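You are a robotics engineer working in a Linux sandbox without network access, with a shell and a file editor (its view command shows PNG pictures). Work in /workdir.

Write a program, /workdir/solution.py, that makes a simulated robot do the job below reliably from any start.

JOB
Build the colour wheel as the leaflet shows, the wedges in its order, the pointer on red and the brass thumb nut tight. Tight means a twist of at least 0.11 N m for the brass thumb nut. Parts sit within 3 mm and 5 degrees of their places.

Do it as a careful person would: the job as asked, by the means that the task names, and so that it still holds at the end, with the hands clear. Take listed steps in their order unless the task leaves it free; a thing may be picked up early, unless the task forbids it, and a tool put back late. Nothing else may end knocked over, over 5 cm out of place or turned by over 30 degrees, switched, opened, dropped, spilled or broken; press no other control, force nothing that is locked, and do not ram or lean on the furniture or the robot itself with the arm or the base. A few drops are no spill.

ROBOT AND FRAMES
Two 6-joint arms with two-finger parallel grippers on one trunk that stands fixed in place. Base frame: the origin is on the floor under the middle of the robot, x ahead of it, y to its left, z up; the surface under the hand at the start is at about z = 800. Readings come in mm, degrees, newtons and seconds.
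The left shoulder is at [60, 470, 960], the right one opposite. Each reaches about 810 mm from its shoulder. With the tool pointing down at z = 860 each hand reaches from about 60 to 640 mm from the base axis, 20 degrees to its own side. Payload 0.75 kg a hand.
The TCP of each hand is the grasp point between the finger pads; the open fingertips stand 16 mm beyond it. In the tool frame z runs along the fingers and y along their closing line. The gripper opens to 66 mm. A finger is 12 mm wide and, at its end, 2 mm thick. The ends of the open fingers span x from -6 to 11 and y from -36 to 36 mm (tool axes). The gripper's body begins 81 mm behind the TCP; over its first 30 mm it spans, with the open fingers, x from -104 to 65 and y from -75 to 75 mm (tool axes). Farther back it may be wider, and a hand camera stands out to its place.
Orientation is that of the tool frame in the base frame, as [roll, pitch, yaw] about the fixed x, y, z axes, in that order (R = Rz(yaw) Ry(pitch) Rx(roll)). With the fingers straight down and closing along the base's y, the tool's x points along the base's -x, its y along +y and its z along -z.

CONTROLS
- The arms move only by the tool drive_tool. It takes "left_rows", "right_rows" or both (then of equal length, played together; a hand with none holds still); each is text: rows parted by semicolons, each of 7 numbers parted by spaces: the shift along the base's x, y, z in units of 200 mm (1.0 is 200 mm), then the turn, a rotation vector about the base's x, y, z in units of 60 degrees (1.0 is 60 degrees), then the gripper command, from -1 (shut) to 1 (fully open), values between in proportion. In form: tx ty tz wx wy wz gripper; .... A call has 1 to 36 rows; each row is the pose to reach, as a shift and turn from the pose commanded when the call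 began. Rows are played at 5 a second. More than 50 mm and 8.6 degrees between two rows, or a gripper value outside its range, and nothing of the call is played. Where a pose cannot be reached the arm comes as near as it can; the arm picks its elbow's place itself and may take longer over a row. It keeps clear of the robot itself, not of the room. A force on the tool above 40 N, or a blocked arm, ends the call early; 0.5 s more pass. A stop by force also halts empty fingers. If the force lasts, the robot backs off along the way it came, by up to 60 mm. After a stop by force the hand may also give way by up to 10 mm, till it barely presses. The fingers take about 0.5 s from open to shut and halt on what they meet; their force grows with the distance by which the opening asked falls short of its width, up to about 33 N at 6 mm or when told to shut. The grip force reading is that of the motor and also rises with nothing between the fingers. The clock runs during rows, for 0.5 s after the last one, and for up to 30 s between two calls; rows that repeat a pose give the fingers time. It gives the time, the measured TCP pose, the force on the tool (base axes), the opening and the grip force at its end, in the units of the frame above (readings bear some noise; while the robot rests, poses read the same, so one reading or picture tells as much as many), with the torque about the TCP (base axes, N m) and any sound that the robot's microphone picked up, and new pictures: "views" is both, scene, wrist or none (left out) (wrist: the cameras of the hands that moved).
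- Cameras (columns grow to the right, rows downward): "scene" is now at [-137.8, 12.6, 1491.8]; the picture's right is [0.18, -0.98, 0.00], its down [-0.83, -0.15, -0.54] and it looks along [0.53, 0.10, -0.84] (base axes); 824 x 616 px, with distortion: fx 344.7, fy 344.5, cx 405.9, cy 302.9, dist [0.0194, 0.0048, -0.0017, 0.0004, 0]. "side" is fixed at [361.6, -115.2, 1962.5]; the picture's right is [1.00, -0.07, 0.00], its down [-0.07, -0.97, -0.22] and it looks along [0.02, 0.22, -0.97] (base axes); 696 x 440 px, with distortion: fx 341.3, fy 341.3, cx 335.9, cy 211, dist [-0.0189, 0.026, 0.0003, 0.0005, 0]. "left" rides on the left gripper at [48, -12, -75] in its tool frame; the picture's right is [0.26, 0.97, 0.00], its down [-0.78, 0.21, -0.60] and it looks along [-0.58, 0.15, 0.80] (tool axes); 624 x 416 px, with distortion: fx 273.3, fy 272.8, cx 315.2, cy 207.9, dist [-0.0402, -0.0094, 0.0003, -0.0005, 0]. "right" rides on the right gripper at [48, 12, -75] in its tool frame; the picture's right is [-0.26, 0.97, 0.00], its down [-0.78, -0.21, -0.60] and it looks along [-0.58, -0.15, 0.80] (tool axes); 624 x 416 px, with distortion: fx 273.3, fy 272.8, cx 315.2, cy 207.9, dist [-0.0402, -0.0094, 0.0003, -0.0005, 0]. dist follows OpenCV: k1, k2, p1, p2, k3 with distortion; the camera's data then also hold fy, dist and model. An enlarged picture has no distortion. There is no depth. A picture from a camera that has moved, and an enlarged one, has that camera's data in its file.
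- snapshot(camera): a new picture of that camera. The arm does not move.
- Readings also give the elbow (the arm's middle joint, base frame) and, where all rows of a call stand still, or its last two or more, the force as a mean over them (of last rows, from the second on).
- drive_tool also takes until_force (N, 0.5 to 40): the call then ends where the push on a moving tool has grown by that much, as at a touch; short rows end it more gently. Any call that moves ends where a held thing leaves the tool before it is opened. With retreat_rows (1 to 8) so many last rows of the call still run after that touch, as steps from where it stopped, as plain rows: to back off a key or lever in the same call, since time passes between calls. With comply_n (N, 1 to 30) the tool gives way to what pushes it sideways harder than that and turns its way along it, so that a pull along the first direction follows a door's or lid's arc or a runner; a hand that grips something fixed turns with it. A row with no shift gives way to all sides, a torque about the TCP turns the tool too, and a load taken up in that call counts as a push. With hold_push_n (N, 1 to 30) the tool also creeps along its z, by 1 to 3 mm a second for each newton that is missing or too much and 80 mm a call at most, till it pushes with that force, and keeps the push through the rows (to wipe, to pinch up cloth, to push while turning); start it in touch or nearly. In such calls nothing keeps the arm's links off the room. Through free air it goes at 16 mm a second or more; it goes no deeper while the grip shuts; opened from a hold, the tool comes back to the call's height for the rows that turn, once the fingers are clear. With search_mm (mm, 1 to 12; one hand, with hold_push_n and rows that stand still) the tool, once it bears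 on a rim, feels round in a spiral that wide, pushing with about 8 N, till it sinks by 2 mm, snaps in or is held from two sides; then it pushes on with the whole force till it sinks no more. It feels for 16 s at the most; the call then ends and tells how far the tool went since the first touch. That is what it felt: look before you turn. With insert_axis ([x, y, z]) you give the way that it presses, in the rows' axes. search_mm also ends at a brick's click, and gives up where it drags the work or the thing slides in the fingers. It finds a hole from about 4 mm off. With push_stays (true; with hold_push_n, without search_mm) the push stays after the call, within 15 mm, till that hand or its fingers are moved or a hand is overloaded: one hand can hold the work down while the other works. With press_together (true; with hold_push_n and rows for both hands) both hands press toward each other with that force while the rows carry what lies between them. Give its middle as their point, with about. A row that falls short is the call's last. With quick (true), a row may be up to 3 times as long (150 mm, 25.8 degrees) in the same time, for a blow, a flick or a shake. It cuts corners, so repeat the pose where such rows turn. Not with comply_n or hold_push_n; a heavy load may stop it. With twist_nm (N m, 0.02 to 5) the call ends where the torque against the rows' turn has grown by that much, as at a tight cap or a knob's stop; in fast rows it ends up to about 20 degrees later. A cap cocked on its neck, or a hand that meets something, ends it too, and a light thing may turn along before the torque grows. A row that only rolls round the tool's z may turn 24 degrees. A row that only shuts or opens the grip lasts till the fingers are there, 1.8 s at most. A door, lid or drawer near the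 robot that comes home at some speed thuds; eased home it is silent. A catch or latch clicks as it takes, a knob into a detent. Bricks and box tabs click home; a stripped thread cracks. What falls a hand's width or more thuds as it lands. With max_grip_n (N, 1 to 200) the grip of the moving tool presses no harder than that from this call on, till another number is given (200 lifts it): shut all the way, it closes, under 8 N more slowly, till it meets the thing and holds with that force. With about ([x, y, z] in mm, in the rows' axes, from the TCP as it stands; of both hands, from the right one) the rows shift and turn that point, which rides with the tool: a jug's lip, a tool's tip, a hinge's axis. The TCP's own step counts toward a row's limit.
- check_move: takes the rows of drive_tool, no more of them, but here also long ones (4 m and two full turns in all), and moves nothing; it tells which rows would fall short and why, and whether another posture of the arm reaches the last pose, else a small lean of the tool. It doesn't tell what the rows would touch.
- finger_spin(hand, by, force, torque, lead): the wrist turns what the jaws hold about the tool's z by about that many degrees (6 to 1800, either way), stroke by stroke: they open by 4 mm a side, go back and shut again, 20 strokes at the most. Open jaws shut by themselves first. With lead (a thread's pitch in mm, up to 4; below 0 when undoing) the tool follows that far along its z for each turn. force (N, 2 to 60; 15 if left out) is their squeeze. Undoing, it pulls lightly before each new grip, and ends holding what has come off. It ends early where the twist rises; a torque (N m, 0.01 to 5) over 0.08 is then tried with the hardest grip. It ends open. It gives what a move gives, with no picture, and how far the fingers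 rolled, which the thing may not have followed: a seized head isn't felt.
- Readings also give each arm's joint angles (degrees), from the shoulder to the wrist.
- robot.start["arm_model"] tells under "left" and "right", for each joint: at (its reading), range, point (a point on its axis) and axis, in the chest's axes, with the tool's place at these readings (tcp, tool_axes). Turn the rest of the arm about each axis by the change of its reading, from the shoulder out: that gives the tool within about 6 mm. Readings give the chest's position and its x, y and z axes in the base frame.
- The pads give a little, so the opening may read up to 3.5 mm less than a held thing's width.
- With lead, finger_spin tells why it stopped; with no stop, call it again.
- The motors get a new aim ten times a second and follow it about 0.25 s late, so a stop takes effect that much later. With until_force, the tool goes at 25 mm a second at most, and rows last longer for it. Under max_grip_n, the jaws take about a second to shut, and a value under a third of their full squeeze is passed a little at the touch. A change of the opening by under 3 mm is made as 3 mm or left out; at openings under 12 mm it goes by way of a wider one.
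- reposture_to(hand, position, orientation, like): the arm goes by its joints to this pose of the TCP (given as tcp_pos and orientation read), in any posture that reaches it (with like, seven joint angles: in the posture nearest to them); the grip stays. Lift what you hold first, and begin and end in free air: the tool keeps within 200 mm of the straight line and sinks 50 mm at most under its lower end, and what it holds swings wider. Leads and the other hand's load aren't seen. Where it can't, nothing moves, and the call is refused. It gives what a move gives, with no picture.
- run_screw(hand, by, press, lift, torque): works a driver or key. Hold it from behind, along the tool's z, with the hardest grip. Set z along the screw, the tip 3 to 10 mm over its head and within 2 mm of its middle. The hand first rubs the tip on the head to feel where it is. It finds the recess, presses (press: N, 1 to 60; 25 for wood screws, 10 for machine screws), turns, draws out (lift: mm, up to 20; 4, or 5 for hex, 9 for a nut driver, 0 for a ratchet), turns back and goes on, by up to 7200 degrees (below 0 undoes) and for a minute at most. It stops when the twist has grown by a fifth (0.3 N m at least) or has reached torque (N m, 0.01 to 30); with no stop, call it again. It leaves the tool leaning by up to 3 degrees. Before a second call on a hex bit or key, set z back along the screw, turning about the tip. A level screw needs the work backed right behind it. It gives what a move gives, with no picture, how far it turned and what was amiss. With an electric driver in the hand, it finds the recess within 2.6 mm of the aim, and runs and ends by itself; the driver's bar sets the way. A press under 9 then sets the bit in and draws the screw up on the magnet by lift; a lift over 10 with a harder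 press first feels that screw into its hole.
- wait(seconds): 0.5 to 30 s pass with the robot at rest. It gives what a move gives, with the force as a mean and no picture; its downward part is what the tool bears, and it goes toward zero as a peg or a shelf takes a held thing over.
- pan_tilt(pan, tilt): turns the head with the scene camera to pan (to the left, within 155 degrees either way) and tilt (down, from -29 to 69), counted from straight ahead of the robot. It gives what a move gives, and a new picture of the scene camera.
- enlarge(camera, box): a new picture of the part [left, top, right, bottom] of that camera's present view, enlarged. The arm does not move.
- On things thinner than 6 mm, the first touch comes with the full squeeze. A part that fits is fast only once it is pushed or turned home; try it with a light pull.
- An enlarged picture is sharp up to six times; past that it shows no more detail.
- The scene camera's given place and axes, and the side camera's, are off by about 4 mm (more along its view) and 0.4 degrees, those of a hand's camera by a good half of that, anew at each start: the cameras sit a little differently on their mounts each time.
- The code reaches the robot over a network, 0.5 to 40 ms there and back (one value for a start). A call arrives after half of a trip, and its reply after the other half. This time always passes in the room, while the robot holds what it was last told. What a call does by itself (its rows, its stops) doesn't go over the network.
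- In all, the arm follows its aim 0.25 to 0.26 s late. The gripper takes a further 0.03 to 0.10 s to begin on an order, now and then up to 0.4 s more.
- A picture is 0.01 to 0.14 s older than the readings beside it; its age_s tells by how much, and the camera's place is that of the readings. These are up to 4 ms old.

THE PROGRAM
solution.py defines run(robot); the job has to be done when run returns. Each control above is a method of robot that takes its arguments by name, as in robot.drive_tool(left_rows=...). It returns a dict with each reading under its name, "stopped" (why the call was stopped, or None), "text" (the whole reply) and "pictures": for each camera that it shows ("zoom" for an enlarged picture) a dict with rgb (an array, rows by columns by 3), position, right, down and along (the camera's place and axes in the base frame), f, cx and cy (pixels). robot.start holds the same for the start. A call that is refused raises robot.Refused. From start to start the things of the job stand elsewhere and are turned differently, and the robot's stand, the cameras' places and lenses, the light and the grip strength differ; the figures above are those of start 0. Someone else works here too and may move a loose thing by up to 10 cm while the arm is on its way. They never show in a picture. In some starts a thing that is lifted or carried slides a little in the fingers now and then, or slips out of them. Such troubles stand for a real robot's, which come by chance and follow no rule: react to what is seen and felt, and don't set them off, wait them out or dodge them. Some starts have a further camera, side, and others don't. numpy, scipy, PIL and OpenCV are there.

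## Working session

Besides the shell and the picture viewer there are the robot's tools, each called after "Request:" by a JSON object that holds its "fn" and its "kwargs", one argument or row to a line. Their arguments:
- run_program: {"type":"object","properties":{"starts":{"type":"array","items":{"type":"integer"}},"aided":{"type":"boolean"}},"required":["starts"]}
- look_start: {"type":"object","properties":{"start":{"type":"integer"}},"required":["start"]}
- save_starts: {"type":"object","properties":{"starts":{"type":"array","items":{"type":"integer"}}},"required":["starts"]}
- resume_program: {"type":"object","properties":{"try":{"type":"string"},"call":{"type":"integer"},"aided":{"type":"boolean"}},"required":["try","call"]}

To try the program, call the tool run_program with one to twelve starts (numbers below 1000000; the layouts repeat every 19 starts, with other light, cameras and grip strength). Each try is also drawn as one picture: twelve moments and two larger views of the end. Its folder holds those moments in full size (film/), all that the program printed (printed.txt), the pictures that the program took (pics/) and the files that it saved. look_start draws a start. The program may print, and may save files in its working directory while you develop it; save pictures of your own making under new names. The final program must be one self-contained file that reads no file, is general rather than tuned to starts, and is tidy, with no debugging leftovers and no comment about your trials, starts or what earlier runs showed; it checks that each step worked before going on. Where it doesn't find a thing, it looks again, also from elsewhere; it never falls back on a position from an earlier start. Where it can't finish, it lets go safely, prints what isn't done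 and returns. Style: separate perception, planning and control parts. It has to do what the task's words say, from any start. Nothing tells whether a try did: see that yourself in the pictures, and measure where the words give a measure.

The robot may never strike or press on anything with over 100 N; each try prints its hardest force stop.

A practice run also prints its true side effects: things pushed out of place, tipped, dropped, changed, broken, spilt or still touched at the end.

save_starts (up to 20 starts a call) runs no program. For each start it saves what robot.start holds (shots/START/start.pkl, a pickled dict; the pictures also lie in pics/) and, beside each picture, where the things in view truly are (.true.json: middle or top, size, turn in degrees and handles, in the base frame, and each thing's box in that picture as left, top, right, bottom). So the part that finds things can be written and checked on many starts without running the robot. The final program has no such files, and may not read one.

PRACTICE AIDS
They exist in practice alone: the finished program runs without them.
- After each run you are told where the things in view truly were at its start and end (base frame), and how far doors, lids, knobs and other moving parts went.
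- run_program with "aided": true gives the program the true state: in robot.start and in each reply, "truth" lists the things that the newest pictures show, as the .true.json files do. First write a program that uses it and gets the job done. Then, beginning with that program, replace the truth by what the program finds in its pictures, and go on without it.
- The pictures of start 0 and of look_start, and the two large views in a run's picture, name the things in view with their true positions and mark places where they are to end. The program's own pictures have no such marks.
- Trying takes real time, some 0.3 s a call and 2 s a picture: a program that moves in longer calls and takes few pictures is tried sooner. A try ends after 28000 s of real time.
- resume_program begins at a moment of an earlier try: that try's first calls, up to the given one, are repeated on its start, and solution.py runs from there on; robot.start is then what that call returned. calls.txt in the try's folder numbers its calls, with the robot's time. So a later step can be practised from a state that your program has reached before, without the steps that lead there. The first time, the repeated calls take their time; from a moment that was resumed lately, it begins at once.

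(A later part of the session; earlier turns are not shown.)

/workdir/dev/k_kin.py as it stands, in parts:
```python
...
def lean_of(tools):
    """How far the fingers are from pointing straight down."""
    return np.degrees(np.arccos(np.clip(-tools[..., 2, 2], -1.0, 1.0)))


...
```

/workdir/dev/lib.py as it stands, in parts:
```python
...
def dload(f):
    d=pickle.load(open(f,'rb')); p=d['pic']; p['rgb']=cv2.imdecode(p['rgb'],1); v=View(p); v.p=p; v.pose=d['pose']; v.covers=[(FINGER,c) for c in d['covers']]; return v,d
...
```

View /workdir/v/m.png

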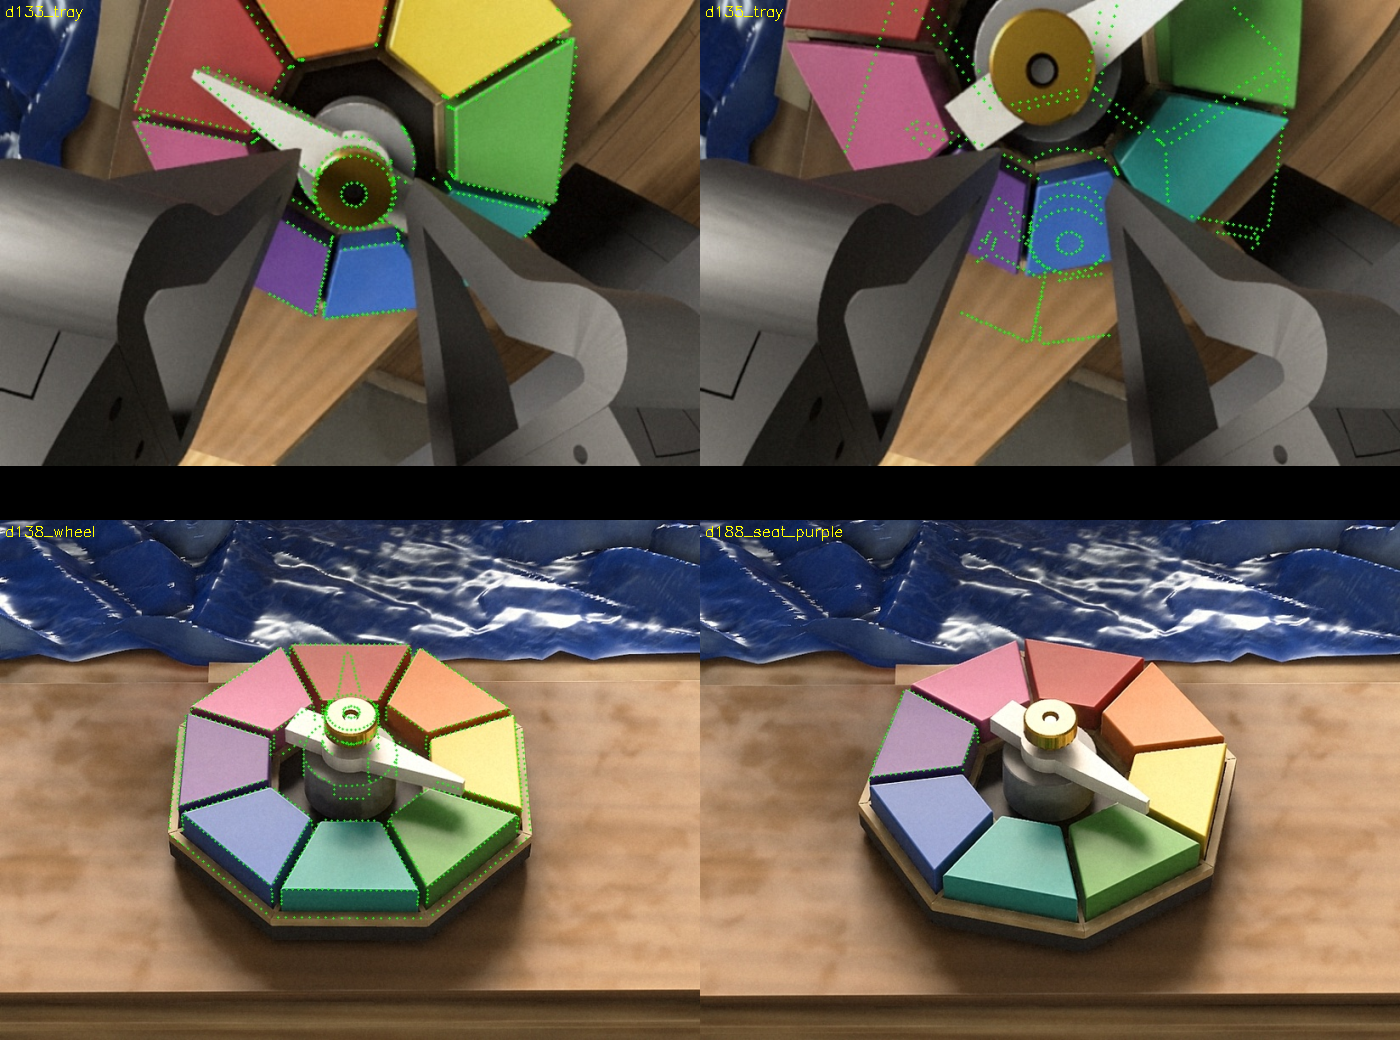

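```bash
cd /workdir/runs/020_start16; cut -c1-150 log.txt | grep -v -e '^survey' -e neighbour | sed -n '268,324p'; grep -n "" calls.txt | sed -n '385,425p' | cut -c1-260
```

```text
119 tray l 0.78 258 [ 0.   0.3 -0.1] [ 0.  -0.2  0.1] t 605.5
   at [-0.3  0.5 -1.1] [0.3 0.1 0.1] F [6.6, -10.7, -2.8]
   at [-0.6 -0.7  8.8] [-0.3 -0.1  0.2] F [14.9, -21.2, 5.3]
   at [-2.  -0.1  2.8] [ 0.2 -0.   0. ] F [-9.3, 8.5, 7.0]
CHECKPOINT 330 tighten t 618.7 cpu 34
120 tray l 0.63 318 [-1.  -0.  -2.7] [-0.5 -0.3 -0. ] t 628.1
121 tray l 0.63 318 [-0.   0.3 -0.2] [-0.  -0.1  0.2] t 629.9
122 SEAT nut 0.80/0.80 off 0.3 [ 0.  -0.7  9.8] [-0.1 -0.2 -0.1]
   at [0.3 0.  0.7] [ 0.1 -0.3 -0. ] F [19.8, -22.9, 0.9]
   nut start q6 -155 lean 8.3 Tw -0.01 Fz 0.4 gap 28.1 [466.2  23.8 893.5]
   nut end q6 154 lean 8.2 Tw -0.05 Fz 0.3 gap 27.4 [466.6  23.2 890.9]
123 tray l 0.60 273 [ 0.1 -0.4  0. ] [-0.   0.3 -0.2] t 646.1
124 SEAT nut 0.88/0.88 off 0.4 [-0.1 -0.4  8.9] [ 0.1 -0.1  0.2]
   at [0.1 0.  0.6] [-0.2 -0.  -0. ] F [7.1, -8.4, 4.9]
   nut start q6 -155 lean 7.9 Tw -0.00 Fz 1.1 gap 27.4 [465.9  24.9 891.1]
   nut end q6 155 lean 7.5 Tw -0.04 Fz 5.5 gap 27.0 [463.9  24.2 887.5]
125 tray l 0.59 274 [-2.6  0.7 -0.5] [ 0.1  0.3 -1.8] t 664.9
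126 SEAT nut 0.87/0.87 off 0.4 [-0.3 -0.1  7.9] [ 0.2 -0.2  1.9]
   at [-0.7  0.3 -2. ] [-0.2  0.  -0.1] F [-17.4, 20.2, -3.6]
   nut start q6 -155 lean 7.4 Tw 0.01 Fz 3.2 gap 27.4 [463.8  25.2 888.8]
   nut end q6 155 lean 7.1 Tw -0.03 Fz -0.4 gap 27.0 [462.5  24.4 885.9]
127 tray l 0.60 276 [-1.   0.4 -0.2] [ 0.3  0.4 -0.1] t 686.2
128 SEAT nut 0.90/0.90 off 0.5 [-0.4 -0.2  6.8] [ 0.1 -0.4  2. ]
   at [-1.  -0.1  2.2] [-0.1  0.4 -0.2] F [1.3, 0.0, -4.5]
   nut start q6 -155 lean 7.4 Tw 0.02 Fz 7.8 gap 27.7 [462.4  24.7 895.2]
   nut end q6 155 lean 7.1 Tw 0.00 Fz 0.7 gap 27.0 [462.5  24.6 893.6]
129 tray l 0.64 312 [-0.  -0.  -0.4] [0.3 0.5 0.1] t 705.9
130 SEAT nut 0.83/0.83 off 0.4 [-0.3 -0.2  5.7] [ 0. -0.  2.]
   at [-0.2 -0.7  0.2] [-0.2 -0.   0. ] F [2.0, -2.6, 3.4]
   nut start q6 -155 lean 6.1 Tw -0.01 Fz 1.5 gap 27.4 [462.3  26.6 885.7]
   nut end q6 154 lean 5.6 Tw -0.06 Fz 0.2 gap 27.0 [459.9  25.5 881.6]
131 tray l 0.58 263 [-3.1  1.3 -0.2] [ 0.2  0.5 -1.5] t 724.2
132 SEAT nut 0.89/0.89 off 0.3 [-0.2 -0.2  4.6] [-0.  -0.   3.5]
   at [ 0.3 -0.4  1.1] [ 0.  -0.  -0.1] F [20.3, -23.4, 0.6]
   nut start q6 -155 lean 6.1 Tw 0.01 Fz -0.1 gap 27.7 [459.3  26.5 890.1]
   nut end q6 154 lean 6.0 Tw -0.01 Fz -0.4 gap 27.4 [459.6  25.8 887.7]
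133 tray l 0.63 293 [-0.3  0.3 -0.3] [ 0.2  0.3 -0.8] t 739.3
134 SEAT nut 0.91/0.91 off 0.3 [ 0.  -0.4  3.6] [ 0.  -0.2  4.3]
   at [-0.5  0.5 -4.7] [0.4 0.6 0.1] F [-13.4, 15.5, -2.1]
   nut start q6 -155 lean 4.9 Tw -0.02 Fz 0.3 gap 27.4 [459.7  26.6 882.1]
   nut end q6 154 lean 5.5 Tw -0.15 Fz 1.8 gap 27.4 [461.4  24.8 881.7]
135 tray l 0.13 57 [-12.1   9.1   0.2] [-0.  -0.   2.7] t 762.7
TROUBLE the base is not where it was
CHECKPOINT 418 recover t 762.7 cpu 43
136 wheel 0.19 165 [474.1  -1.6 822.6] yaw -5.5
137 wheel 0.66 551 [481.7  -6.2 817.5] yaw -0.3
138 wheel 0.65 545 [481.5  -6.2 817.7] yaw -0.3
board [463.7  23.4 802.3] 0.1421276736645973 0.6190542808709442
CHECKPOINT 429 tighten t 772.7 cpu 49
139 tray r 0.64 463 [-4.1  0.4 -1. ] [ 0.8 -0.4  0.5] t 785.6
140 tray r 0.60 303 [-0.8  0.8  0.4] [-0.7  0.7  0.4] t 795.0
141 tray r 0.57 285 [ 0.1 -0.   0.1] [ 0.  -0.1 -0.1] t 796.8
142 SEAT nut 0.82/0.82 off 0.5 [-0.  -0.5  2.4] [-0.2 -0.2  0.5]
   at [-0.1 -0.3  1. ] [-0.   0.1 -0.1] F [19.3, 19.6, 0.4]
   nut start q6 -155 lean 14.1 Tw -0.01 Fz -0.4 gap 28.1 [478.8  -9.8 887.7]
   STOP 441 drive_tool stopped in row 13 (right hand): the held thing left the tool; the commanded pose is now the measured one
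TROUBLE the right arm stopped early: stopped in row 13 (right hand): the held thing left the tool; the commanded pose is now the measured one
385:385 706.7 s enlarge
386:386 709.0 s drive_tool
387:387 710.5 s drive_tool
388:388 711.2 s drive_tool
389:389 717.7 s drive_tool
390:390 718.5 s drive_tool
391:391 719.6 s drive_tool
392:392 720.9 s drive_tool
393:393 724.2 s drive_tool
394:394 724.2 s snapshot
395:395 725.1 s enlarge
396:396 726.4 s drive_tool
397:397 728.1 s drive_tool
398:398 728.8 s drive_tool
399:399 733.0 s drive_tool
400:400 733.7 s drive_tool
401:401 734.6 s drive_tool
402:402 735.9 s drive_tool
403:403 739.3 s drive_tool
404:404 739.3 s snapshot
405:405 740.0 s enlarge
406:406 741.9 s drive_tool
407:407 743.0 s drive_tool
408:408 744.2 s drive_tool
409:409 745.3 s drive_tool
410:410 746.4 s drive_tool
411:411 748.1 s drive_tool
412:412 748.9 s drive_tool
413:413 756.2 s drive_tool
414:414 756.9 s drive_tool
415:415 758.0 s drive_tool
416:416 759.4 s drive_tool
417:417 762.7 s drive_tool
418:418 762.7 s snapshot
419:419 765.8 s drive_tool
420:420 766.9 s drive_tool
421:421 772.7 s drive_tool
422:422 773.7 s pan_tilt
423:423 773.7 s enlarge
424:424 775.0 s enlarge
425:425 776.2 s enlarge
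```

```bash
cd /workdir/dev; cat > t25.py <<'E'
from lib import *
for n in sys.argv[2:]:
    f=glob.glob('/workdir/runs/%s/d%03d*.pkl'%(sys.argv[1],int(n)))[0]; v,d=dload(f)
    print(n,d['tool'][:3,3],'lean %.1f'%lean_of(d['tool']),'tray',d['tray'][:3,3],'fit',d['fit'][:3,3])
E
python3 t25.py 020_start16 121 123 125 127 129 131 133 135; ls /workdir/runs/020_start16 | grep -v -e '^d[0-9]' -e ck_; ls /workdir/runs/020_start16/film; cat p_plan.py
```

```text
121 [467.3   22.58 914.66] lean 8.2 tray [466.81  22.62 824.  ] fit [466.76  22.89 823.77]
123 [467.6   22.25 901.58] lean 8.9 tray [466.76  22.89 824.  ] fit [466.87  22.48 824.05]
125 [464.31  22.91 895.32] lean 8.0 tray [466.87  22.48 824.  ] fit [464.23  23.2  823.55]
127 [462.64  23.47 893.82] lean 7.3 tray [464.23  23.2  824.  ] fit [463.24  23.59 823.84]
129 [463.76  21.74 907.79] lean 8.3 tray [463.24  23.59 824.  ] fit [463.21  23.54 823.64]
131 [460.13  24.36 890.12] lean 6.0 tray [463.21  23.54 824.  ] fit [460.06  24.81 823.78]
133 [460.53  23.76 899.85] lean 6.8 tray [460.06  24.81 824.  ] fit [459.71  25.09 823.68]
135 [460.86  22.43 892.44] lean 5.9 tray [459.71  25.09 824.  ] fit [447.63  34.18 824.2 ]
calls.txt
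film
film.png
leaflet.jpg
log.txt
pics
printed.txt
solution.py
00_0s.png
01_54s.png
02_109s.png
03_175s.png
04_278s.png
05_444s.png
06_686s.png
07_819s.png
08_912s.png
09_1065s.png
10_1267s.png
11_1440s.png
# =============================================================================
# Planning: grasps, places and routes
# =============================================================================

class Scene:
    """Where things are believed to be."""

    def __init__(self):
        self.parts = kit()
        self.tray = self.board = None

    def pose_of(self, part):
        return part.pose if part.on_tray is None else self.tray @ part.on_tray

    def obstacles(self, but=None):
        return [(TRAY, self.tray)] + [(part.solid, self.pose_of(part)) for part in self.parts
                                      if part is not but and self.pose_of(part) is not None]

    def level_at(self, point):
        """Height of what a loose thing at that place would lie on."""
        solids = [(BOARD.hulls[0], self.board), (TRAY.hulls[0], self.tray)]
        solids += [(part.solid.hulls[0], self.pose_of(part)) for part in self.parts
                   if part.on_tray is not None]
        return max([TABLE_Z] + [apply(pose, hull.corners)[:, 2].max() for hull, pose in solids
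                                if hull.distance(apply(inverse(pose), [*point[:2], pose[2, 3]])) < 0])

    def off_board(self, points):
        """How far the points lie beside the board (below zero over it)."""
        return (np.abs(apply(inverse(self.board), points)[..., :2]) - BOARD_SIZE[:2] / 2).max(axis=-1)

    def wheel(self, covers=()):
        """The tray with all that has been put on it."""
        return Model([(None, TRAY, np.eye(4))] + [(part.name, part.solid, part.on_tray)
                     for part in self.parts if part.on_tray is not None], covers)


def clearance(tool, gap, obstacles):
    """About how far the gripper stays from the obstacles."""
    fingers, least = finger_poses(tool, gap), np.inf
    corners = np.vstack([apply(finger, FINGER.corners) for finger in fingers])
    for solid, pose in obstacles:
        distance = np.linalg.norm(pose[:2, 3] - tool[:2, 3]) - solid.radius
        if distance < 220:
            least = min(least, BODY.distance(apply(inverse(tool) @ pose, solid.corners)).min() - 4)
        if distance < 90:
            least = min(least, solid.distance(apply(inverse(pose), corners)).min(),
                        *(FINGER.distance(apply(inverse(finger) @ pose, solid.probes)).min()
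                          for finger in fingers))
    return min(least, apply(tool, BODY.corners)[:, 2].min() - BOARD_Z - 10)


def lowest_finger(tool, gap):
    return min(FINGER.lowest(finger) for finger in finger_poses(tool, gap))


class Grasp:
    """A way to hold a part: the tool's pose in the part's frame."""

    def __init__(self, solid, tool, width, cost=0.0):
        self.tool, self.width, self.cost = tool, width, cost
        self.firm = solid is not WEDGE or abs(tool[1, 1]) < 0.5


def grip_lines(solid):
    """Where a part can be pinched: middle, direction, width, deepest fingertip and cost."""
    if solid is WEDGE:
        return [((0, 0, 4.5), heading(a), WEDGE_LENGTH, -1.5, 0.0) for a in (0, 180)] + [
            ((0, 0, 0), side * UP, WEDGE_HEIGHT, -np.inf, 2.0) for side in (1, -1)]
    if solid is POINTER:
        pinches = ((-23.5, 0, 18.0, 0.0), (0, 0, 30.0, 0.2), (0, 25, 30.0, 0.7),
                   (0, -25, 30.0, 0.7), (27, 0, 15.0, 1.5))
        return [((x, 0, 1.5), heading(a + aslant), width, -3.5, cost + 0.3 * (a > 0))
                for x, aslant, width, cost in pinches for a in (90, -90)]
    if solid is HUB:
        return [((0, 0, 4), heading(90), 2 * HUB_RADIUS, -3.0, 0.0)]
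    return [((0, 0, -1.5), heading(90), 2 * NUT_RADIUS, -7.5, 0.0)]


def grasps_of(solid):
    """Each grip line, with the tool leant around it in steps."""
    grasps = []
    for middle, closing, width, deepest, cost in grip_lines(solid):
        along = -UP if abs(closing[2]) < 0.5 else heading(0)
        upright_tool = make_pose(np.column_stack([np.cross(closing, along), closing, along]), middle)
        for lean in np.arange(-180.0, 180.0, 5.0):
            pad_x = 2.5 if solid is NUT else PAD_X
            tool = upright_tool @ turn([0, lean, 0]) @ shift(-pad_x, 0, 6.0 - TIP_Z)
            tool[2, 3] += max(deepest - lowest_finger(tool, width), 0.0)
            grasps.append(Grasp(solid, tool, width, cost))
    return grasps


def slant_grasps():
    """Grips on a wedge's slanting sides, which hold by friction alone and only serve to fetch it."""
    width = 2 * WEDGE_NARROW + WEDGE_LENGTH * np.tan(np.pi / 8)
    fingers = np.linspace(FINGER_TIP, FINGER_WAIST, 37).reshape(-1, 3)
    grasps = []
    for yaw, lean in itertools.product((0, 180), range(-45, 46, 5)):
        tool = turn_z(yaw) @ DOWN @ turn([0, lean, 0])
        tool[2, 3] = -1.5 - lowest_finger(tool, width)
        points = apply(tool, fingers)
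        tool[0, 3] = 5.0 - points[points[:, 2] < WEDGE_HEIGHT / 2, 0].max()
        grasps.append(Grasp(WEDGE, tool, width, 6.0))
    return grasps


GRASPS = {solid: grasps_of(solid) for solid in (WEDGE, HUB, POINTER, NUT)}
GRASPS[WEDGE] += slant_grasps()
RIGHTS_ITSELF = {WEDGE: 45.0, HUB: 35.0, POINTER: 35.0, NUT: 60.0}
YAWS = np.array([turn_z(yaw) for yaw in range(0, 360, 15)])
ENTRY_PLAY = 4.0
REGRASP_COST = 2.0


def wedge_entry(tilt, outward=0.0, raised_by=0.0):
    """A wedge relative to its seat, with its wide end tilted up about the narrow one."""
    edge = np.array([-WEDGE_LENGTH / 2, 0, -WEDGE_HEIGHT / 2])
    return shift(outward, 0, raised_by) @ turn_about(edge, [0, -tilt, 0])


def entries(part):
    """Poses, relative to its seat, in which a part can be put in, and their costs."""
    if part.solid is WEDGE:
        tilts, costs = (8, 4, 13, 18), (0.0, 0.8, 0.8, 3.0)
        return np.array([wedge_entry(tilt, ENTRY_PLAY) for tilt in tilts]), np.array(costs)
    poses = YAWS if part.round else np.eye(4)[None]
    return poses, np.zeros(len(poses))


def clockwise_room(possible):
    """From each of the YAWS, how far one can turn clockwise through the possible ones."""
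    runs = np.cumprod([np.roll(possible, steps) for steps in range(14)], axis=0).sum(axis=0)
    return np.maximum(runs - 1, 0) * 360.0 / len(YAWS)


class Step:
    """One carry: which arm takes the part how, and where it puts it."""

    def __init__(self, cost=np.inf, **fields):
        self.cost = cost
        self.arm = self.grasp = self.take = self.gap = self.entry = self.sweep = self.spot = None
        self.__dict__.update(fields)

    def then(self, cost, **fields):
        return Step(**{**self.__dict__, **fields, "cost": self.cost + cost})


def cheapest(steps):
    return min(steps, key=lambda step: step.cost, default=Step())


def by_cost(costs, count):
    """Indices of the lowest finite costs, in rising order."""
    order = np.argsort(costs, axis=None)[:count]
    return [np.unravel_index(i, costs.shape) for i in order if np.isfinite(costs.flat[i])]


class Planner:
    """Chooses how to get one part from where it is to its seat."""

    def __init__(self, scene, arms, part):
        self.scene, self.arms, self.part = scene, arms, part
        self.obstacles = scene.obstacles(but=part)
        self._seatings = {}

    def picking(self, arm, grasp, pose):
        """The best way for that arm to get that grasp on the part at that pose."""
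        skews = np.array([0, 7, -7, 14, -14])
        pad = [0, 0, TIP_Z - 6]
        spins = YAWS if self.part.round else np.eye(4)[None]
        tools = pose @ spins[:, None] @ grasp.tool @ np.array([turn_about(pad, [s, 0, 0]) for s in skews])
        if lean_of(tools).min() > 52:
            return Step()
        costs = arm.kin.strain(tools) + (skews / 7) ** 2 + grasp.cost + self.repetition(tools)
        floor, best = self.part.solid.lowest(pose) + 1.2, Step()
        for index in by_cost(costs, 30):
            for play, penalty in ((18, 0.0), (12, 0.4), (7, 1.5)):
                if costs[index] + penalty >= best.cost:
                    break
                gap = min(grasp.width + play, FULL_GAP)
                lift = max(floor - lowest_finger(tools[index], gap), 0.0)
                take = shift(lift * UP) @ tools[index]
                room = clearance(take, gap, self.obstacles)
                if lift < 5 and room > -2:
                    cost = (costs[index] + penalty + (lift / 2.5) ** 2 + 4 * ramp(room, 4, -2) ** 2
                            + self.stubbing(take, gap, pose))
                    best = cheapest([best, Step(cost, arm=arm, grasp=grasp, take=take, gap=gap)])
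        return best

    def repetition(self, tools):
        """A cost for closing the fingers as in an earlier take that came to nothing."""
        return sum(3.0 * ramp(np.abs(tools[..., :3, 1] @ take[:3, 1]), 0.93, 0.99)
                   * ramp(np.linalg.norm(tools[..., :3, 3] - take[:3, 3], axis=-1), 30, 15)
                   for take in self.part.takes)

    def stubbing(self, tool, gap, pose):
        """A cost for fingertips that may meet the board's edge, or whatever lies beside it."""
        level, off = self.part.solid.lowest(pose), self.scene.off_board(pose[:3, 3])
        if off > 0 or (off > -40 and tilt_of(pose) > 4):
            level = np.clip(BOARD_Z, level + 2, level + BOARD_SIZE[2])
        tips = np.vstack([apply(finger, FINGER_TIP) for finger in finger_poses(tool, gap)])
        off, height = self.scene.off_board(tips), tips[:, 2] - level
        return 4.0 * max((ramp(off, 8, -2) * ramp(height, 0.5, -4)).max(),
                         (ramp(off, 11, 26) * ramp(height, 10, -2)).max())

    def seating(self, arm, grasp):
        """The best way to put the part on its seat with that grasp."""
        if not grasp.firm:
            return Step()
        if (arm, grasp) not in self._seatings:
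            poses, costs = entries(self.part)
            tools = self.scene.tray @ self.part.seat @ poses @ grasp.tool
            costs = costs + arm.kin.strain(tools)
            sweeps = np.zeros(len(costs))
            if self.part.solid is NUT:
                sweeps = clockwise_room(np.isfinite(costs))
                costs = costs * 0.3 + (lean_of(tools) / 20) ** 2 + 6 * ramp(sweeps, 150, 0) ** 2
            clear = (Step(costs[index], entry=poses[index], sweep=sweeps[index])
                     for index in by_cost(costs, 12)
                     if clearance(tools[index], grasp.width + 8, self.obstacles) > 0.5)
            self._seatings[arm, grasp] = next(clear, Step())
        return self._seatings[arm, grasp]

    def spots(self):
        """Level poses on the free stretches of the board, by place and by yaw."""
        solid, spots = self.part.solid, []
        size = 25.0 if solid is POINTER else solid.radius
        for x, y in itertools.product(np.arange(-80, 81, 20), np.arange(-360, 361, 20)):
            place = apply(self.scene.board, [x, y, BOARD_SIZE[2] / 2 - solid.lowest(np.eye(4))])
            if all(other.distance(apply(inverse(pose), [[*place[:2], pose[2, 3]]]))[0] > 0.7 * size + 6
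                   for other, pose in self.obstacles):
                spots.append(shift(place) @ YAWS)
        return np.array(spots)

    def onward(self, spots):
        """For each spot, the cost of taking the part from there to its seat, and by what grasp."""
        costs, ways = np.full(spots.shape[:2], np.inf), np.empty(spots.shape[:2], object)
        for arm, grasp in itertools.product(self.arms, GRASPS[self.part.solid]):
            if lean_of(grasp.tool) < 46 and np.isfinite(self.seating(arm, grasp).cost):
                cost = arm.kin.strain(spots @ grasp.tool) + grasp.cost + self.seating(arm, grasp).cost
                if self.part.round:
                    cost[:] = cost.min(axis=1, keepdims=True)
                ways[cost < costs] = Step(arm=arm, grasp=grasp)
                costs = np.minimum(costs, cost)
        return costs, ways

    def releases(self, grasp):
        """Attitudes in which to let go of the part on the board, and their costs."""
        lean, limit = lean_of(grasp.tool), RIGHTS_ITSELF[self.part.solid]
        for tilt in (0, 15, 30, 45, 60, 90, 120):
            if 0 <= lean - tilt < 50:
                attitude = turn(tilt * unit(np.cross(grasp.tool[:3, 2], -UP)))
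                rise = self.part.solid.lowest(np.eye(4)) - self.part.solid.lowest(attitude)
                yield shift(rise * UP) @ attitude, (tilt / 25) ** 2 + 8.0 * (tilt > limit)

    def by_the_board(self, holds, ceiling):
        """The best way to set the part down, to be taken again by a better grasp."""
        spots = self.spots()
        if not len(spots):
            return Step()
        onward, ways = self.onward(spots)
        onward = np.minimum(onward, 30.0) + REGRASP_COST * (1 + self.part.set_downs)
        options = []
        for hold in sorted(holds, key=lambda hold: hold.cost)[:40]:
            for release, cost in self.releases(hold.grasp):
                if hold.cost + cost + onward.min() < ceiling:
                    costs = cost + onward + hold.arm.kin.strain(spots @ (release @ hold.grasp.tool))
                    options += [(hold.then(costs[index], spot=spots[index] @ release), index)
                                for index in by_cost(costs, 60)]
        best = Step(ceiling)
        for step, index in sorted(options, key=lambda option: option[0].cost)[:400]:
            if step.cost >= best.cost:
                break
            if self.has_room(step.spot, step.grasp):
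                way = ways[index]
                crowded = way and not self.part.round and not self.has_room(spots[index], way.grasp)
                best = cheapest([best, step.then(6.0 if crowded else 0.0)])
        return best if best.arm else Step()

    def has_room(self, pose, grasp):
        points = apply(pose, self.part.solid.probes)
        return (all(solid.distance(apply(inverse(other), points)).min() > 8
                    for solid, other in self.obstacles)
                and clearance(pose @ grasp.tool, grasp.width + 16, self.obstacles) > 5)

    def finish(self, holds):
        """Straight to the seat if that is easy, else by way of the board."""
        seatings = [self.seating(hold.arm, hold.grasp) for hold in holds]
        direct = cheapest(hold.then(seating.cost, entry=seating.entry, sweep=seating.sweep)
                          for hold, seating in zip(holds, seatings))
        if direct.cost < REGRASP_COST + 1.0:
            return direct
        return cheapest([direct, self.by_the_board(holds, direct.cost)])

    def free_spot(self, arm):
        """A place on the board that is near the tool and well away from everything."""
        places = [apply(self.scene.board, [x, y, 0]) for x in range(-40, 61, 20) for y in range(-360, 361, 20)]

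        def cost(place):
            room = min(np.linalg.norm(pose[:2, 3] - place[:2]) - solid.radius for solid, pose in self.obstacles)
            lean = lean_of(arm.kin.within_reach(shift(place + 40 * UP) @ DOWN))
            return np.linalg.norm(place - arm.tool[:3, 3]) / 10 + lean + 3 * max(60 - room, 0)
        return min(places, key=cost)

    def nudging(self, pose):
        """The best way to shut the fingers around the pointer's tip, when it is at that pose."""
        steps = []
        for arm, yaw, lean in itertools.product(self.arms, (0, 180), range(-40, 41, 5)):
            tool = pose @ shift(44, 0, 0) @ turn_z(yaw) @ DOWN @ turn([0, lean, 0]) @ shift(-PAD_X, 0, 3 - TIP_Z)
            if clearance(tool, 50, self.obstacles) > 2:
                steps.append(Step(float(arm.kin.strain(tool)), arm=arm, take=tool))
        best = cheapest(steps)
        return best if np.isfinite(best.cost) else Step()

    def from_rest(self):
        holds = [self.picking(arm, grasp, self.part.pose)
                 for arm in self.arms for grasp in GRASPS[self.part.solid]]
        return self.finish([hold for hold in holds if hold.arm])

    def from_hand(self, arm, grasp):
        return self.finish([Step(0.0, arm=arm, grasp=grasp)])


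def route(kin, start, goal, load, obstacles):
    """Poses from start to goal that carry the load's points low, but over all in the way."""
    first, last = kin.solve(kin.as_read(np.array([start, goal])))
    count = int(max(np.linalg.norm(goal[:3, 3] - start[:3, 3]) / 8, np.abs(last - first).max() / 3)) + 2
    path = [make_pose(kin.truly(kin.forward(first + share * (last - first)))[:3, :3],
                      start[:3, 3] + share * (goal[:3, 3] - start[:3, 3]))
            for share in np.linspace(0, 1, count)]
    points = np.array([apply(pose, load) for pose in path])
    floor = np.full(points.shape[:2], BOARD_Z + 32.0)
    for solid, pose in obstacles:
        for hull in solid.hulls:
            corners = apply(pose, hull.corners)
            middle = corners[:, :2].mean(axis=0)
            radius = np.linalg.norm(corners[:, :2] - middle, axis=1).max()
            over = np.linalg.norm(points[..., :2] - middle, axis=-1) < radius + 18
            floor[over] = np.maximum(floor[over], corners[:, 2].max() + 11)
    lifts = np.maximum((floor - points[..., 2]).max(axis=1), 0.0)
    steps = np.arange(count)
    lifts = (lifts[None] - 6.0 * np.abs(steps[:, None] - steps[None])).max(axis=1)
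    lifted = [kin.within_reach(shift(lift * UP) @ pose, 8.0) for lift, pose in zip(lifts, path)]
    return lifted + [goal]


def upright_over(kin, point, wrist, spare=14.0):
    """The tool with its origin at a point, as upright as the arm can be there, at that wrist roll."""
    raised_tool = kin.within_reach(shift(point + 16 * UP) @ DOWN, spare)
    tool = make_pose(raised_tool[:3, :3], point)
    return tool @ turn_z(wrist - kin.solve(kin.as_read(tool))[5])
```

```bash
cd /workdir/runs; for s in 8 12; do echo == $s; cut -c1-130 020_start$s/log.txt | sed -n '/tighten/,$p' | grep -v -e '^survey' -e neighbour -e '^board' -e 'SEAT [royg]' -e 'SEAT [tb]' -e 'SEAT pink' | head -75; done
```

```text
== 8
CHECKPOINT 427 tighten t 789.4 cpu 55
138 tray l 0.61 310 [-2.4 -0.7  0.3] [-0.9  0.7 -0.4] t 801.8
139 tray l 0.62 315 [ 0.   0.3 -0.2] [ 0.  -0.   0.2] t 803.6
140 SEAT nut 0.73/0.73 off 0.3 [-0.1 -0.3  8.4] [ 0.2 -0.4 -0.1]
   at [ 0.5 -0.8 -1.4] [-0.4 -0.5  0.2] F [-2.5, 1.9, -0.3]
   nut start q6 -155 lean 0.7 Tw 0.02 Fz 3.0 gap 27.4 [472.5  63.6 887.2]
   nut end q6 154 lean 0.8 Tw 0.04 Fz 1.3 gap 27.0 [470.1  63.5 883.3]
141 tray l 0.54 249 [-2.6  0.6  0.3] [-0.2  0.3 -2.2] t 826.0
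142 SEAT nut 0.68/0.68 off 0.2 [ 0.1 -0.3  8.2] [ 0.  -0.7  2.1]
   at [0.6 0.6 0.6] [ 0.4 -0.4  0.2] F [-1.7, 1.3, 0.3]
   nut start q6 -155 lean 0.4 Tw -0.00 Fz 7.3 gap 27.7 [470.2  64.6 889. ]
   nut end q6 154 lean 1.3 Tw -0.04 Fz 0.5 gap 27.0 [467.6  64.9 882.2]
143 tray l 0.49 238 [-3.5  1.7 -0.2] [-0.2  0.3 -2.1] t 846.9
144 SEAT nut 0.66/0.66 off 0.4 [-0.  -0.3  7.2] [-0.  -0.3  4.2]
   at [-0.   0.5  1.3] [-0.3 -0.2  0. ] F [-2.8, 3.4, -6.6]
   nut start q6 -155 lean 0.8 Tw 0.04 Fz 0.3 gap 27.7 [466.5  66.4 890.7]
   nut end q6 154 lean 0.6 Tw -0.04 Fz 6.3 gap 27.0 [463.1  65.4 887.6]
145 tray l 0.49 230 [-4.2  0.2 -0.2] [-0.   0.2 -6.4] t 866.4
146 SEAT nut 0.69/0.69 off 0.3 [ 0.  -0.3  6.2] [-0.1 -0.5 10.6]
   at [ 0.6 -0.8 -0.6] [-0.1 -0.7  0.1] F [0.7, -1.4, 1.2]
   nut start q6 -155 lean 0.4 Tw -0.01 Fz 1.0 gap 27.4 [461.9  67.  889.3]
   nut end q6 154 lean 1.0 Tw -0.06 Fz -0.4 gap 26.6 [459.8  66.1 883.1]
147 tray l 0.49 216 [-2.5  0.5  0.1] [-0.1  0.2 -2.9] t 887.1
148 SEAT nut 0.69/0.69 off 0.4 [-0.2 -0.3  5.2] [-0.3 -0.5 13.4]
   at [-0.5 -0.1 -0.5] [-0.3  0.3  0. ] F [4.1, -5.0, -1.8]
   nut start q6 -155 lean 0.8 Tw 0.01 Fz 6.4 gap 27.7 [460.   66.5 887.5]
   nut end q6 154 lean 0.6 Tw -0.05 Fz 2.2 gap 27.0 [458.2  66.4 883.5]
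149 tray l 0.46 209 [-2.5 -0.  -0.2] [-0.1  0.2 -1.4] t 906.6
150 SEAT nut 0.70/0.70 off 0.0 [-0.   0.   4.3] [-0.3 -0.2 14.9]
   at [ 0.3 -0.3 -0.4] [-0.2 -0.3 -0.3] F [7.8, -6.9, -1.7]
   nut start q6 -155 lean 0.4 Tw -0.01 Fz 2.5 gap 27.4 [457.6  66.3 890.8]
   nut end q6 155 lean 0.3 Tw -0.03 Fz 2.1 gap 27.0 [457.7  66.4 887.9]
151 tray l 0.47 219 [-0.4  0.6 -0.3] [0.2 0.2 1.3] t 923.0
152 SEAT nut 0.70/0.70 off 0.4 [ 0.2 -0.3  3. ] [-0.1 -0.4 13.5]
   at [ 0.1 -0.5  1.7] [-0.5 -0.5  0.2] F [-1.4, 1.8, -3.5]
   nut start q6 -155 lean 1.2 Tw 0.05 Fz 6.1 gap 27.7 [457.3  66.1 887.7]
   nut end q6 154 lean 0.5 Tw -0.06 Fz 3.3 gap 27.0 [457.4  65.7 884.4]
153 tray l 0.51 242 [-3.1 -0.8 -0.4] [-0.1 -0.1 -4.5] t 943.4
154 SEAT nut 0.76/0.76 off 0.3 [ 0.4 -0.4  1.9] [-0.2 -0.5 18. ]
   at [ 2.2 -1.9  1. ] [-0.2 -0.9 -0.1] F [10.6, -10.5, -0.7]
   nut start q6 -155 lean 1.0 Tw -0.05 Fz 1.3 gap 27.4 [454.9  64.4 888.3]
   STOP 532 drive_tool stopped in row 7 (left hand): the torque grew by the amount asked; the commanded pose is now the measured o
   nut end q6 -49 lean 1.2 Tw -0.03 Fz 5.5 gap 14.8 [442.   59.  888.8]
155 tray l 0.62 352 [6.4 1.3 0.2] [-0.1 -0.2 -1.8] t 962.1
156 SEAT nut 0.74/0.74 off 0.4 [-0.4 -0.6  3.2] [ 0.8 -0.4 19.8]
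   at [ 1.9 -2.3  3.6] [-0.4 -0.3 -0.2] F [-12.7, 12.9, -1.4]
   twist 0.011 0.043 lag 0.25 Fz 12.1 gap 27.0 [463.6  63.5 891.5]
   twist -0.062 -0.014 lag 0.10 Fz -0.2 gap 26.6 [463.2  63.2 890.9]
   twist 0.055 0.044 lag 0.38 Fz 8.1 gap 26.2 [463.   63.1 890.7]
   twist 0.151 0.178 lag 0.89 Fz 6.8 gap 26.2 [463.2  62.9 890.6]
   twist 0.217 0.186 lag 0.89 Fz 0.6 gap 26.2 [463.5  62.3 890.3]
   twist 0.242 0.265 lag 0.85 Fz 11.5 gap 26.2 [463.6  62.  890.2]
CHECKPOINT 569 inspect t 996.0 cpu 65
157 wheel 0.67 512 [458.   68.  817.4] yaw -20.1
164 SEAT purple 0.99/0.99 off 0.4 [ 0.1 -0.4 -0.3] [-0.5  0.6 -0.1]
166 SEAT pointer 0.76/0.80 off 1.0 [-0.4 -0.6 -0. ] [ 0.3 -0.7  0.6]
167 SEAT nut 0.87/0.87 off 0.5 [-2.1 -1.6  3.9] [ 0.3 -0.4 20.1]
END undone [] cpu 66
== 12
CHECKPOINT 348 tighten t 667.7 cpu 38
124 tray r 0.69 330 [-1.1 -1.4 -2.7] [-0.1 -0.2  0.6] t 678.1
125 tray r 0.70 334 [ 0.1  0.2 -0.2] [-0.   0.1  0.1] t 679.9
126 SEAT nut 0.87/0.87 off 0.3 [ 0.6 -0.1 10. ] [-0.  -0.2 -0.1]
   at [0.6 1.  5.1] [ 0.2 -0.2  0.3] F [15.5, 15.8, 0.6]
   nut start q6 -155 lean 6.4 Tw -0.04 Fz 2.6 gap 27.4 [479.5 -34.6 897.6]
   nut end q6 154 lean 5.7 Tw -0.04 Fz 7.4 gap 27.4 [479.  -34.9 892.6]
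127 tray r 0.67 300 [ 0.2  0.3 -0.1] [-0.1  0.1 -0.3] t 700.8
128 SEAT nut 0.88/0.88 off 0.4 [ 0.7 -0.4  9.1] [ 0.  -0.3  0.2]
   at [0.5 0.3 1.1] [-0.   0.  -0.2] F [21.0, 19.6, 1.4]
   nut start q6 -155 lean 6.2 Tw 0.05 Fz 7.4 gap 28.0 [478.2 -35.3 891.2]
   nut end q6 155 lean 5.8 Tw -0.03 Fz 5.8 gap 27.2 [478.9 -35.6 889.7]
129 tray r 0.64 287 [ 0.4 -0.9 -0.3] [-0.1 -0.1 -0.4] t 716.5
130 SEAT nut 0.86/0.86 off 0.5 [ 0.  -0.5  7.9] [ 0.1 -0.4  0.6]
   at [ 0.1 -0.3  1.1] [ 0.  -0.2  0.2] F [20.5, 22.1, 0.8]
   nut start q6 -155 lean 6.1 Tw -0.00 Fz 5.4 gap 27.7 [477.2 -36.6 891.9]
   nut end q6 155 lean 5.9 Tw -0.07 Fz 0.4 gap 26.9 [478.1 -36.9 888.5]
131 tray r 0.63 289 [-0.7 -2.7 -0.6] [-0.1  0.2 -1.4] t 734.2
132 SEAT nut 0.88/0.88 off 0.4 [-0.2 -0.4  6.9] [ 0.1 -0.3  2. ]
   at [0.8 0.4 0.1] [-0.1 -0.1 -0.1] F [1.0, 1.4, 2.8]
   nut start q6 -155 lean 4.2 Tw -0.01 Fz -0.6 gap 26.0 [475.7 -38.8 880.6]
   STOP 393 drive_tool stopped in row 3 (right hand): the torque grew by the amount asked; the commanded pose is now the measured 
   nut end q6 -146 lean 4.3 Tw 0.08 Fz 1.3 gap 26.0 [475.4 -38.5 880.6]
133 tray r 0.68 347 [-0.7 -0.1 -0.3] [0.1 0.4 0.8] t 746.4
134 SEAT nut 0.90/0.90 off 0.7 [ 0.3 -0.6  7. ] [-0.1 -0.5  1.2]
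   at [-0.4 -0.2 -0.2] [-0.2  0.1  0.1] F [-1.8, -0.5, 3.2]
   nut start q6 -155 lean 4.8 Tw 0.01 Fz 5.4 gap 27.7 [476.8 -38.7 889.2]
   nut end q6 155 lean 4.5 Tw -0.04 Fz 4.4 gap 26.9 [478.  -41.3 883. ]
135 tray r 0.59 263 [ 0.4 -2.3 -0.4] [-0.2  0.  -2.4] t 766.9
136 SEAT nut 0.88/0.88 off 0.5 [ 0.1 -0.5  5.9] [ 0.  -0.3  3.6]
   at [ 0.6 -1.1  1. ] [-0.4 -0.5 -0.7] F [15.8, 15.3, 2.2]
   nut start q6 -154 lean 4.6 Tw 0.01 Fz 5.2 gap 27.4 [475.8 -41.7 887.2]
   nut end q6 155 lean 3.9 Tw -0.02 Fz 2.5 gap 27.2 [477.  -45.3 886.1]
137 tray r 0.61 280 [-0.6 -3.8 -0.5] [-0.2  0.1 -2.1] t 787.3
138 SEAT nut 0.82/0.82 off 0.4 [-0.  -0.4  4.7] [ 0.  -0.2  5.7]
   at [0.3 0.4 0.4] [0.1 0.1 0.2] F [-5.5, -4.9, 1.8]
   nut start q6 -155 lean 3.5 Tw -0.02 Fz 5.9 gap 27.7 [477.1 -44.6 889.2]
   nut end q6 154 lean 3.1 Tw -0.03 Fz 6.1 gap 26.9 [477.2 -45.3 886.4]
139 tray r 0.60 273 [-0.1 -0.8 -0.4] [-0.2  0.1 -0.4] t 805.7
140 SEAT nut 0.86/0.86 off 0.2 [-0.3 -0.2  3.8] [ 0.  -0.2  6.2]
   at [ 0.5 -0.1 -0.1] [-0.1 -0.1  0. ] F [20.7, 19.0, 1.4]
   nut start q6 -155 lean 3.0 Tw 0.03 Fz -0.4 gap 27.7 [476.4 -45.5 886.2]
   nut end q6 154 lean 2.5 Tw -0.09 Fz 4.4 gap 27.4 [476.4 -46.6 883.2]
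141 tray r 0.60 267 [-0.9 -2.3 -0.1] [-0.1  0.3 -1.3] t 822.9
142 SEAT nut 0.90/0.90 off 0.2 [-0.  -0.2  3.1] [-0.2 -0.4  7.5]
   at [-0.5 -0.3 -1.2] [-0.2  0.1 -0.1] F [21.5, 21.7, 2.5]
   nut start q6 -155 lean 2.3 Tw 0.02 Fz -0.4 gap 27.2 [474.4 -48.3 887.5]
   STOP 449 drive_tool stopped in row 6 (right hand): the torque grew by the amount asked; the commanded pose is now the measured 
   nut end q6 -75 lean 2.3 Tw 0.06 Fz -3.1 gap 26.3 [469.3 -43.2 887.1]
143 tray r 0.67 334 [ 1.3 -7.2  0.7] [ 0.   0.1 -3.8] t 836.4
144 SEAT nut 0.80/0.80 off 0.5 [-1.  -0.3  2.9] [ 0.   0.2 11.3]
   at [-0.6 -0.8 -0. ] [-0.2  0.5 -0.2] F [1.2, 1.2, 3.0]
   twist 0.240 0.200 lag 0.94 Fz 3.9 gap 26.9 [477.9 -52.6 887.6]
   twist 0.093 0.094 lag 0.48 Fz 14.4 gap 26.9 [478.5 -52.4 886.6]
   twist 0.209 0.230 lag 0.83 Fz 0.9 gap 26.9 [478.4 -52.5 886.6]
   twist 0.153 0.205 lag 1.00 Fz 6.9 gap 26.9 [478.6 -52.3 885.5]
   twist 0.232 0.203 lag 1.26 Fz 1.4 gap 26.9 [478.3 -52.7 885.5]
   twist 0.168 0.137 lag 0.86 Fz 10.6 gap 26.9 [478.7 -52.5 884.3]
   twist 0.098 0.084 lag 0.69 Fz 0.0 gap 26.9 [478.4 -52.8 884.2]
   twist 0.051 0.016 lag 0.46 Fz 11.6 gap 26.6 [479.1 -52.7 883.5]
   twist -0.014 -0.014 lag 0.22 Fz 10.7 gap 26.6 [478.8 -53.  883.4]
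   twist 0.025 0.035 lag 0.36 Fz 12.0 gap 26.3 [478.9 -53.1 882.7]
   twist 0.204 0.200 lag 0.95 Fz 2.3 gap 26.3 [478.6 -53.3 882.7]
   twist 0.227 0.207 lag 1.27 Fz 9.2 gap 26.3 [478.9 -53.2 882.2]
   twist 0.179 0.189 lag 0.95 Fz 10.4 gap 26.3 [478.9 -52.9 882.3]
   twist 0.235 0.257 lag 1.08 Fz 11.1 gap 26.3 [479.  -53.  882.2]
CHECKPOINT 510 inspect t 890.4 cpu 49
145 wheel 0.68 577 [478.5 -54.4 819.8] yaw -11.3
152 SEAT purple 0.98/0.98 off 0.5 [-0.  -0.2 -0.3] [-0.8  0.2 -0.3]
154 SEAT pointer 0.88/0.88 off 1.2 [-0.2 -0.2  0.3] [-0.6 -1.2 -6.1]
155 SEAT nut 0.81/0.81 off 0.4 [-2.5 -0.5  3.1] [-0.1 -0.7 11.3]
CHECKPOINT 513 align_pointer t 895.9 cpu 51
156 tray r 0.53 255 [-1.2  0.4 -0.3] [-0.4  0.7 -0.1] t 908.5
157 tray r 0.69 323 [ 0.7 -0.9  0.8] [ 0.2  0.2 -0.2] t 912.3
158 SEAT nut 0.86/0.86 off 0.7 [-1.6 -0.4  3.3] [ 0.4 -0.3 11.5]
```

```bash
cd /workdir; grep -l finger_spin dev/*.py runs/*/solution.py | head; grep -h finger_spin dev/x*.py | cut -c1-220; cat dev/x8.py; tail -5 runs/020_start13/printed.txt; cut -c1-130 runs/020_start13/log.txt | grep -v -e '^survey' -e neighbour -e '^board' | sed -n '/plan nut/,$p' | head -60
```

```text
runs/010_start6/solution.py
def run(robot):
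    global RUNNING_GRIP
    job=restore(robot,RUN,CALL); RUNNING_GRIP=GRIP
    for a in job.arms: a.kin.confirm()
    last=job.scene.tray
    for k in range(5):
        arm=job.grip_nut(-155,0.8,RUNNING_GRIP)
        arm.bear(-1.0-0.35*lean_of(arm.tool))
        LOG("nut",arm,"start"); r=arm.wind(STROKE,0.09); LOG("nut",arm,"end")
        job.release_nut(arm)
        v=arm.look(); f=follow_tray(v,job.scene); LOG("tray",job,arm,v,f,[]); job.scene.tray=flattened(f.pose,824.)
    print(''.join(l for l in open('log.txt') if 'at [' not in l))
Trying again: the right arm stopped early: stopped in row 15 (right hand): the held thing left the tool; the commanded pose is now the measured one
Trying again: the right arm stopped early: stopped in row 13 (right hand): the held thing left the tool; the commanded pose is now the measured one
Trying again: the right arm stopped early: stopped in row 16 (right hand): the held thing left the tool; the commanded pose is now the measured one
Trying again: the purple wedge did not go into its pocket
undone ['put on the purple', 'turn the pointer to red', 'tighten the nut']
== plan nut left 14.4 take lean 21 gap 46 spot [437.   70.6 822.4] tilt 45
144 part nut 0.79/0.79 [647.  287.  814.7] tilt 90.7 [-1.4 -1.3  3.1] [ 0.7  5.8 -2.4]
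145 part nut 0.63/0.63 [648.2 288.  816. ] tilt 91.0 [1.3 1.  1.3] [1.8 0.9 0.4]
   at [ 0.5  0.6 -1. ] [-0.  -0.1  0. ] F [-27.6, 3.0, 1.7]
   shut 26.4 28.0 33.4
146 held 0.74/0.74 51 [-1.2  0.4 14.3] [-1.   0.4  3.7] [ 0.3 -0.9  1.7] gap 26.4
CHECKPOINT 453 place t 852.4 cpu 57
== plan nut left 10.7  spot [437.   70.6 822.4] tilt 45
CHECKPOINT 459 <lambda> t 869.8 cpu 57
== plan nut right 4.7 take lean 25 gap 46 seat
147 part nut 0.47/0.47 [435.9  62.5 818.8] tilt 42.9 [-1.1 -8.1 -1.2] [ 45.1   9.2 -71.3]
148 sighting nut 0.90 [434.5  61.6 819.8] 39
== plan nut right 5.8 take lean 19 gap 40 seat
149 part nut 0.79/0.79 [432.3  62.5 820.4] tilt 41.7 [-2.2  0.9  0.5] [ 2.3 -1.5 -0.4]
150 part nut 0.74/0.74 [432.7  62.7 819.8] tilt 41.1 [ 0.4  0.2 -0.5] [-0.7 -0.4  0.2]
   at [ 0.3 -0.3 -0.1] [-0.7 -0.2  0.3] F [-15.2, -21.2, 0.6]
   shut 26.7 28.0 32.6
151 held 0.84/0.84 57 [ 4.  -0.2  9. ] [ 1.3 -0.2 -1.6] [ 0.   0.6 -0. ] gap 26.7
CHECKPOINT 473 place t 902.3 cpu 61
== plan nut right 3.1  seat
152 held 0.82/0.82 55 [ 3.8 -0.2  9.3] [-0.2 -0.   0.3] [ 0.  -0.1 -0. ] gap 26.4
153 tray r 0.59 210 [-4.4 -3.4 -3.6] [-1.6  1.3  0.2] t 910.3
   at [ 0.7  0.7 -2.1] [-0.1  0.2 -0. ] F [-20.5, -15.6, -2.3]
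154 held 0.80/0.80 53 [ 3.9 -0.1  9.1] [ 0.1  0.1 -0.2] [-0.2  0.1  0.1] gap 26.4
155 tray r 0.59 190 [ 0.4 -0.1  0.3] [ 0.1 -0.1 -0.1] t 916.8
   at [-0.1 -0.9 -1.5] [-0.6  0.1 -0.1] F [-20.8, -16.5, -2.8]
   at [ 3.   1.9 10.6] [ 0.5 -1.1 -0.1] F [16.3, 13.2, 0.6]
   at [ 4.2  3.4 10.1] [ 1.5 -1.5 -0.4] F [15.6, 11.8, 13.1]
   at [ 3.5  2.2 10.1] [ 1.1 -1.4 -0.1] F [-5.1, -5.5, 5.8]
   at [ 4.3  1.9 10. ] [ 1.1 -1.2 -0.3] F [0.3, -1.1, 7.2]
   at [ 4.3  2.7 10. ] [ 1.  -1.  -0.3] F [6.6, 4.1, 9.7]
   at [ 2.1  2.5 10.2] [ 0.9 -1.2 -0.1] F [17.7, 13.8, -0.3]
   at [ 1.3  2.4 10.2] [ 0.9 -1.2  0.1] F [-15.8, -11.3, 3.6]
   at [ 1.1  2.3 10.1] [ 0.8 -0.9 -0. ] F [-8.1, -4.8, 6.2]
   at [3.  1.  9.9] [ 0.9 -0.8 -0.4] F [-18.2, -16.6, 3.6]
   at [ 4.1  0.6 10.1] [ 1.  -1.4 -0.3] F [22.6, 16.8, 3.4]
   at [ 4.   2.1 10.1] [ 1.2 -1.  -0.5] F [17.4, 11.5, 13.3]
   at [ 2.6  4.2 10.1] [ 1.5 -1.1 -0.3] F [16.4, 13.5, 12.8]
   at [ 0.5  4.4 10.2] [ 1.1 -0.9  0.2] F [-18.6, -12.9, 1.7]
TROUBLE the nut caught on the post
CHECKPOINT 501 recover t 947.4 cpu 64
156 held 0.84/0.84 57 [ 3.7 -0.2  9.2] [-0.2 -0.1  0.1] [-0.2  2.2  0.1] gap 26.4
157 wheel 0.73 564 [519.6 -31.1 813.5] yaw -0.7
CHECKPOINT 509 place t 955.9 cpu 65
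== plan nut right 3.3  seat
158 held 0.87/0.87 59 [ 3.7 -0.2  9.1] [-0.   0.  -0.1] [-0.1  0.   0.1] gap 26.4
159 tray r 0.60 211 [-0.  -0.1 -0.3] [-0.   0.1  0.1] t 964.3
   at [-0.1 -0.2 -1.6] [0.1 0.3 0.3] F [1.1, 0.4, 2.7]
160 held 0.81/0.81 55 [ 3.7 -0.2  8.9] [ 0.1  0.  -0.2] [ 0.  0. -0.] gap 26.4
161 tray r 0.62 195 [0.  0.1 0.2] [-0.2  0.3 -0.1] t 969.4
   at [0.2 0.4 0.4] [-0.1  0.2  0. ] F [-18.8, -15.3, -2.9]
   at [ 1.1  2.3 10. ] [ 0.7 -0.4 -0.1] F [17.4, 12.9, 1.7]
   at [ 1.   3.4 10.3] [ 1.2 -0.9 -0. ] F [-7.8, -5.5, 7.4]
   at [ 1.8  2.3 10. ] [ 1.1 -0.8 -0.1] F [12.8, 8.4, 11.9]
   at [ 2.7  2.1 10.1] [ 1.3 -0.8 -0.2] F [15.2, 9.4, 11.7]
   at [2.1 2.5 9.6] [ 1.2 -0.4 -0.2] F [14.0, 8.5, 13.8]
   at [1.4 4.  9.5] [ 1.3 -0.6 -0.1] F [13.6, 9.9, 11.9]
   at [0.4 3.9 9.6] [ 1.2 -0.5  0.1] F [-20.0, -13.5, 2.2]
   at [-0.   3.3 10.1] [ 1.1 -0.6 -0. ] F [-19.6, -13.0, 2.4]
   at [2.  2.4 9.9] [ 1.1 -1.   0. ] F [2.0, 0.5, 7.6]
```

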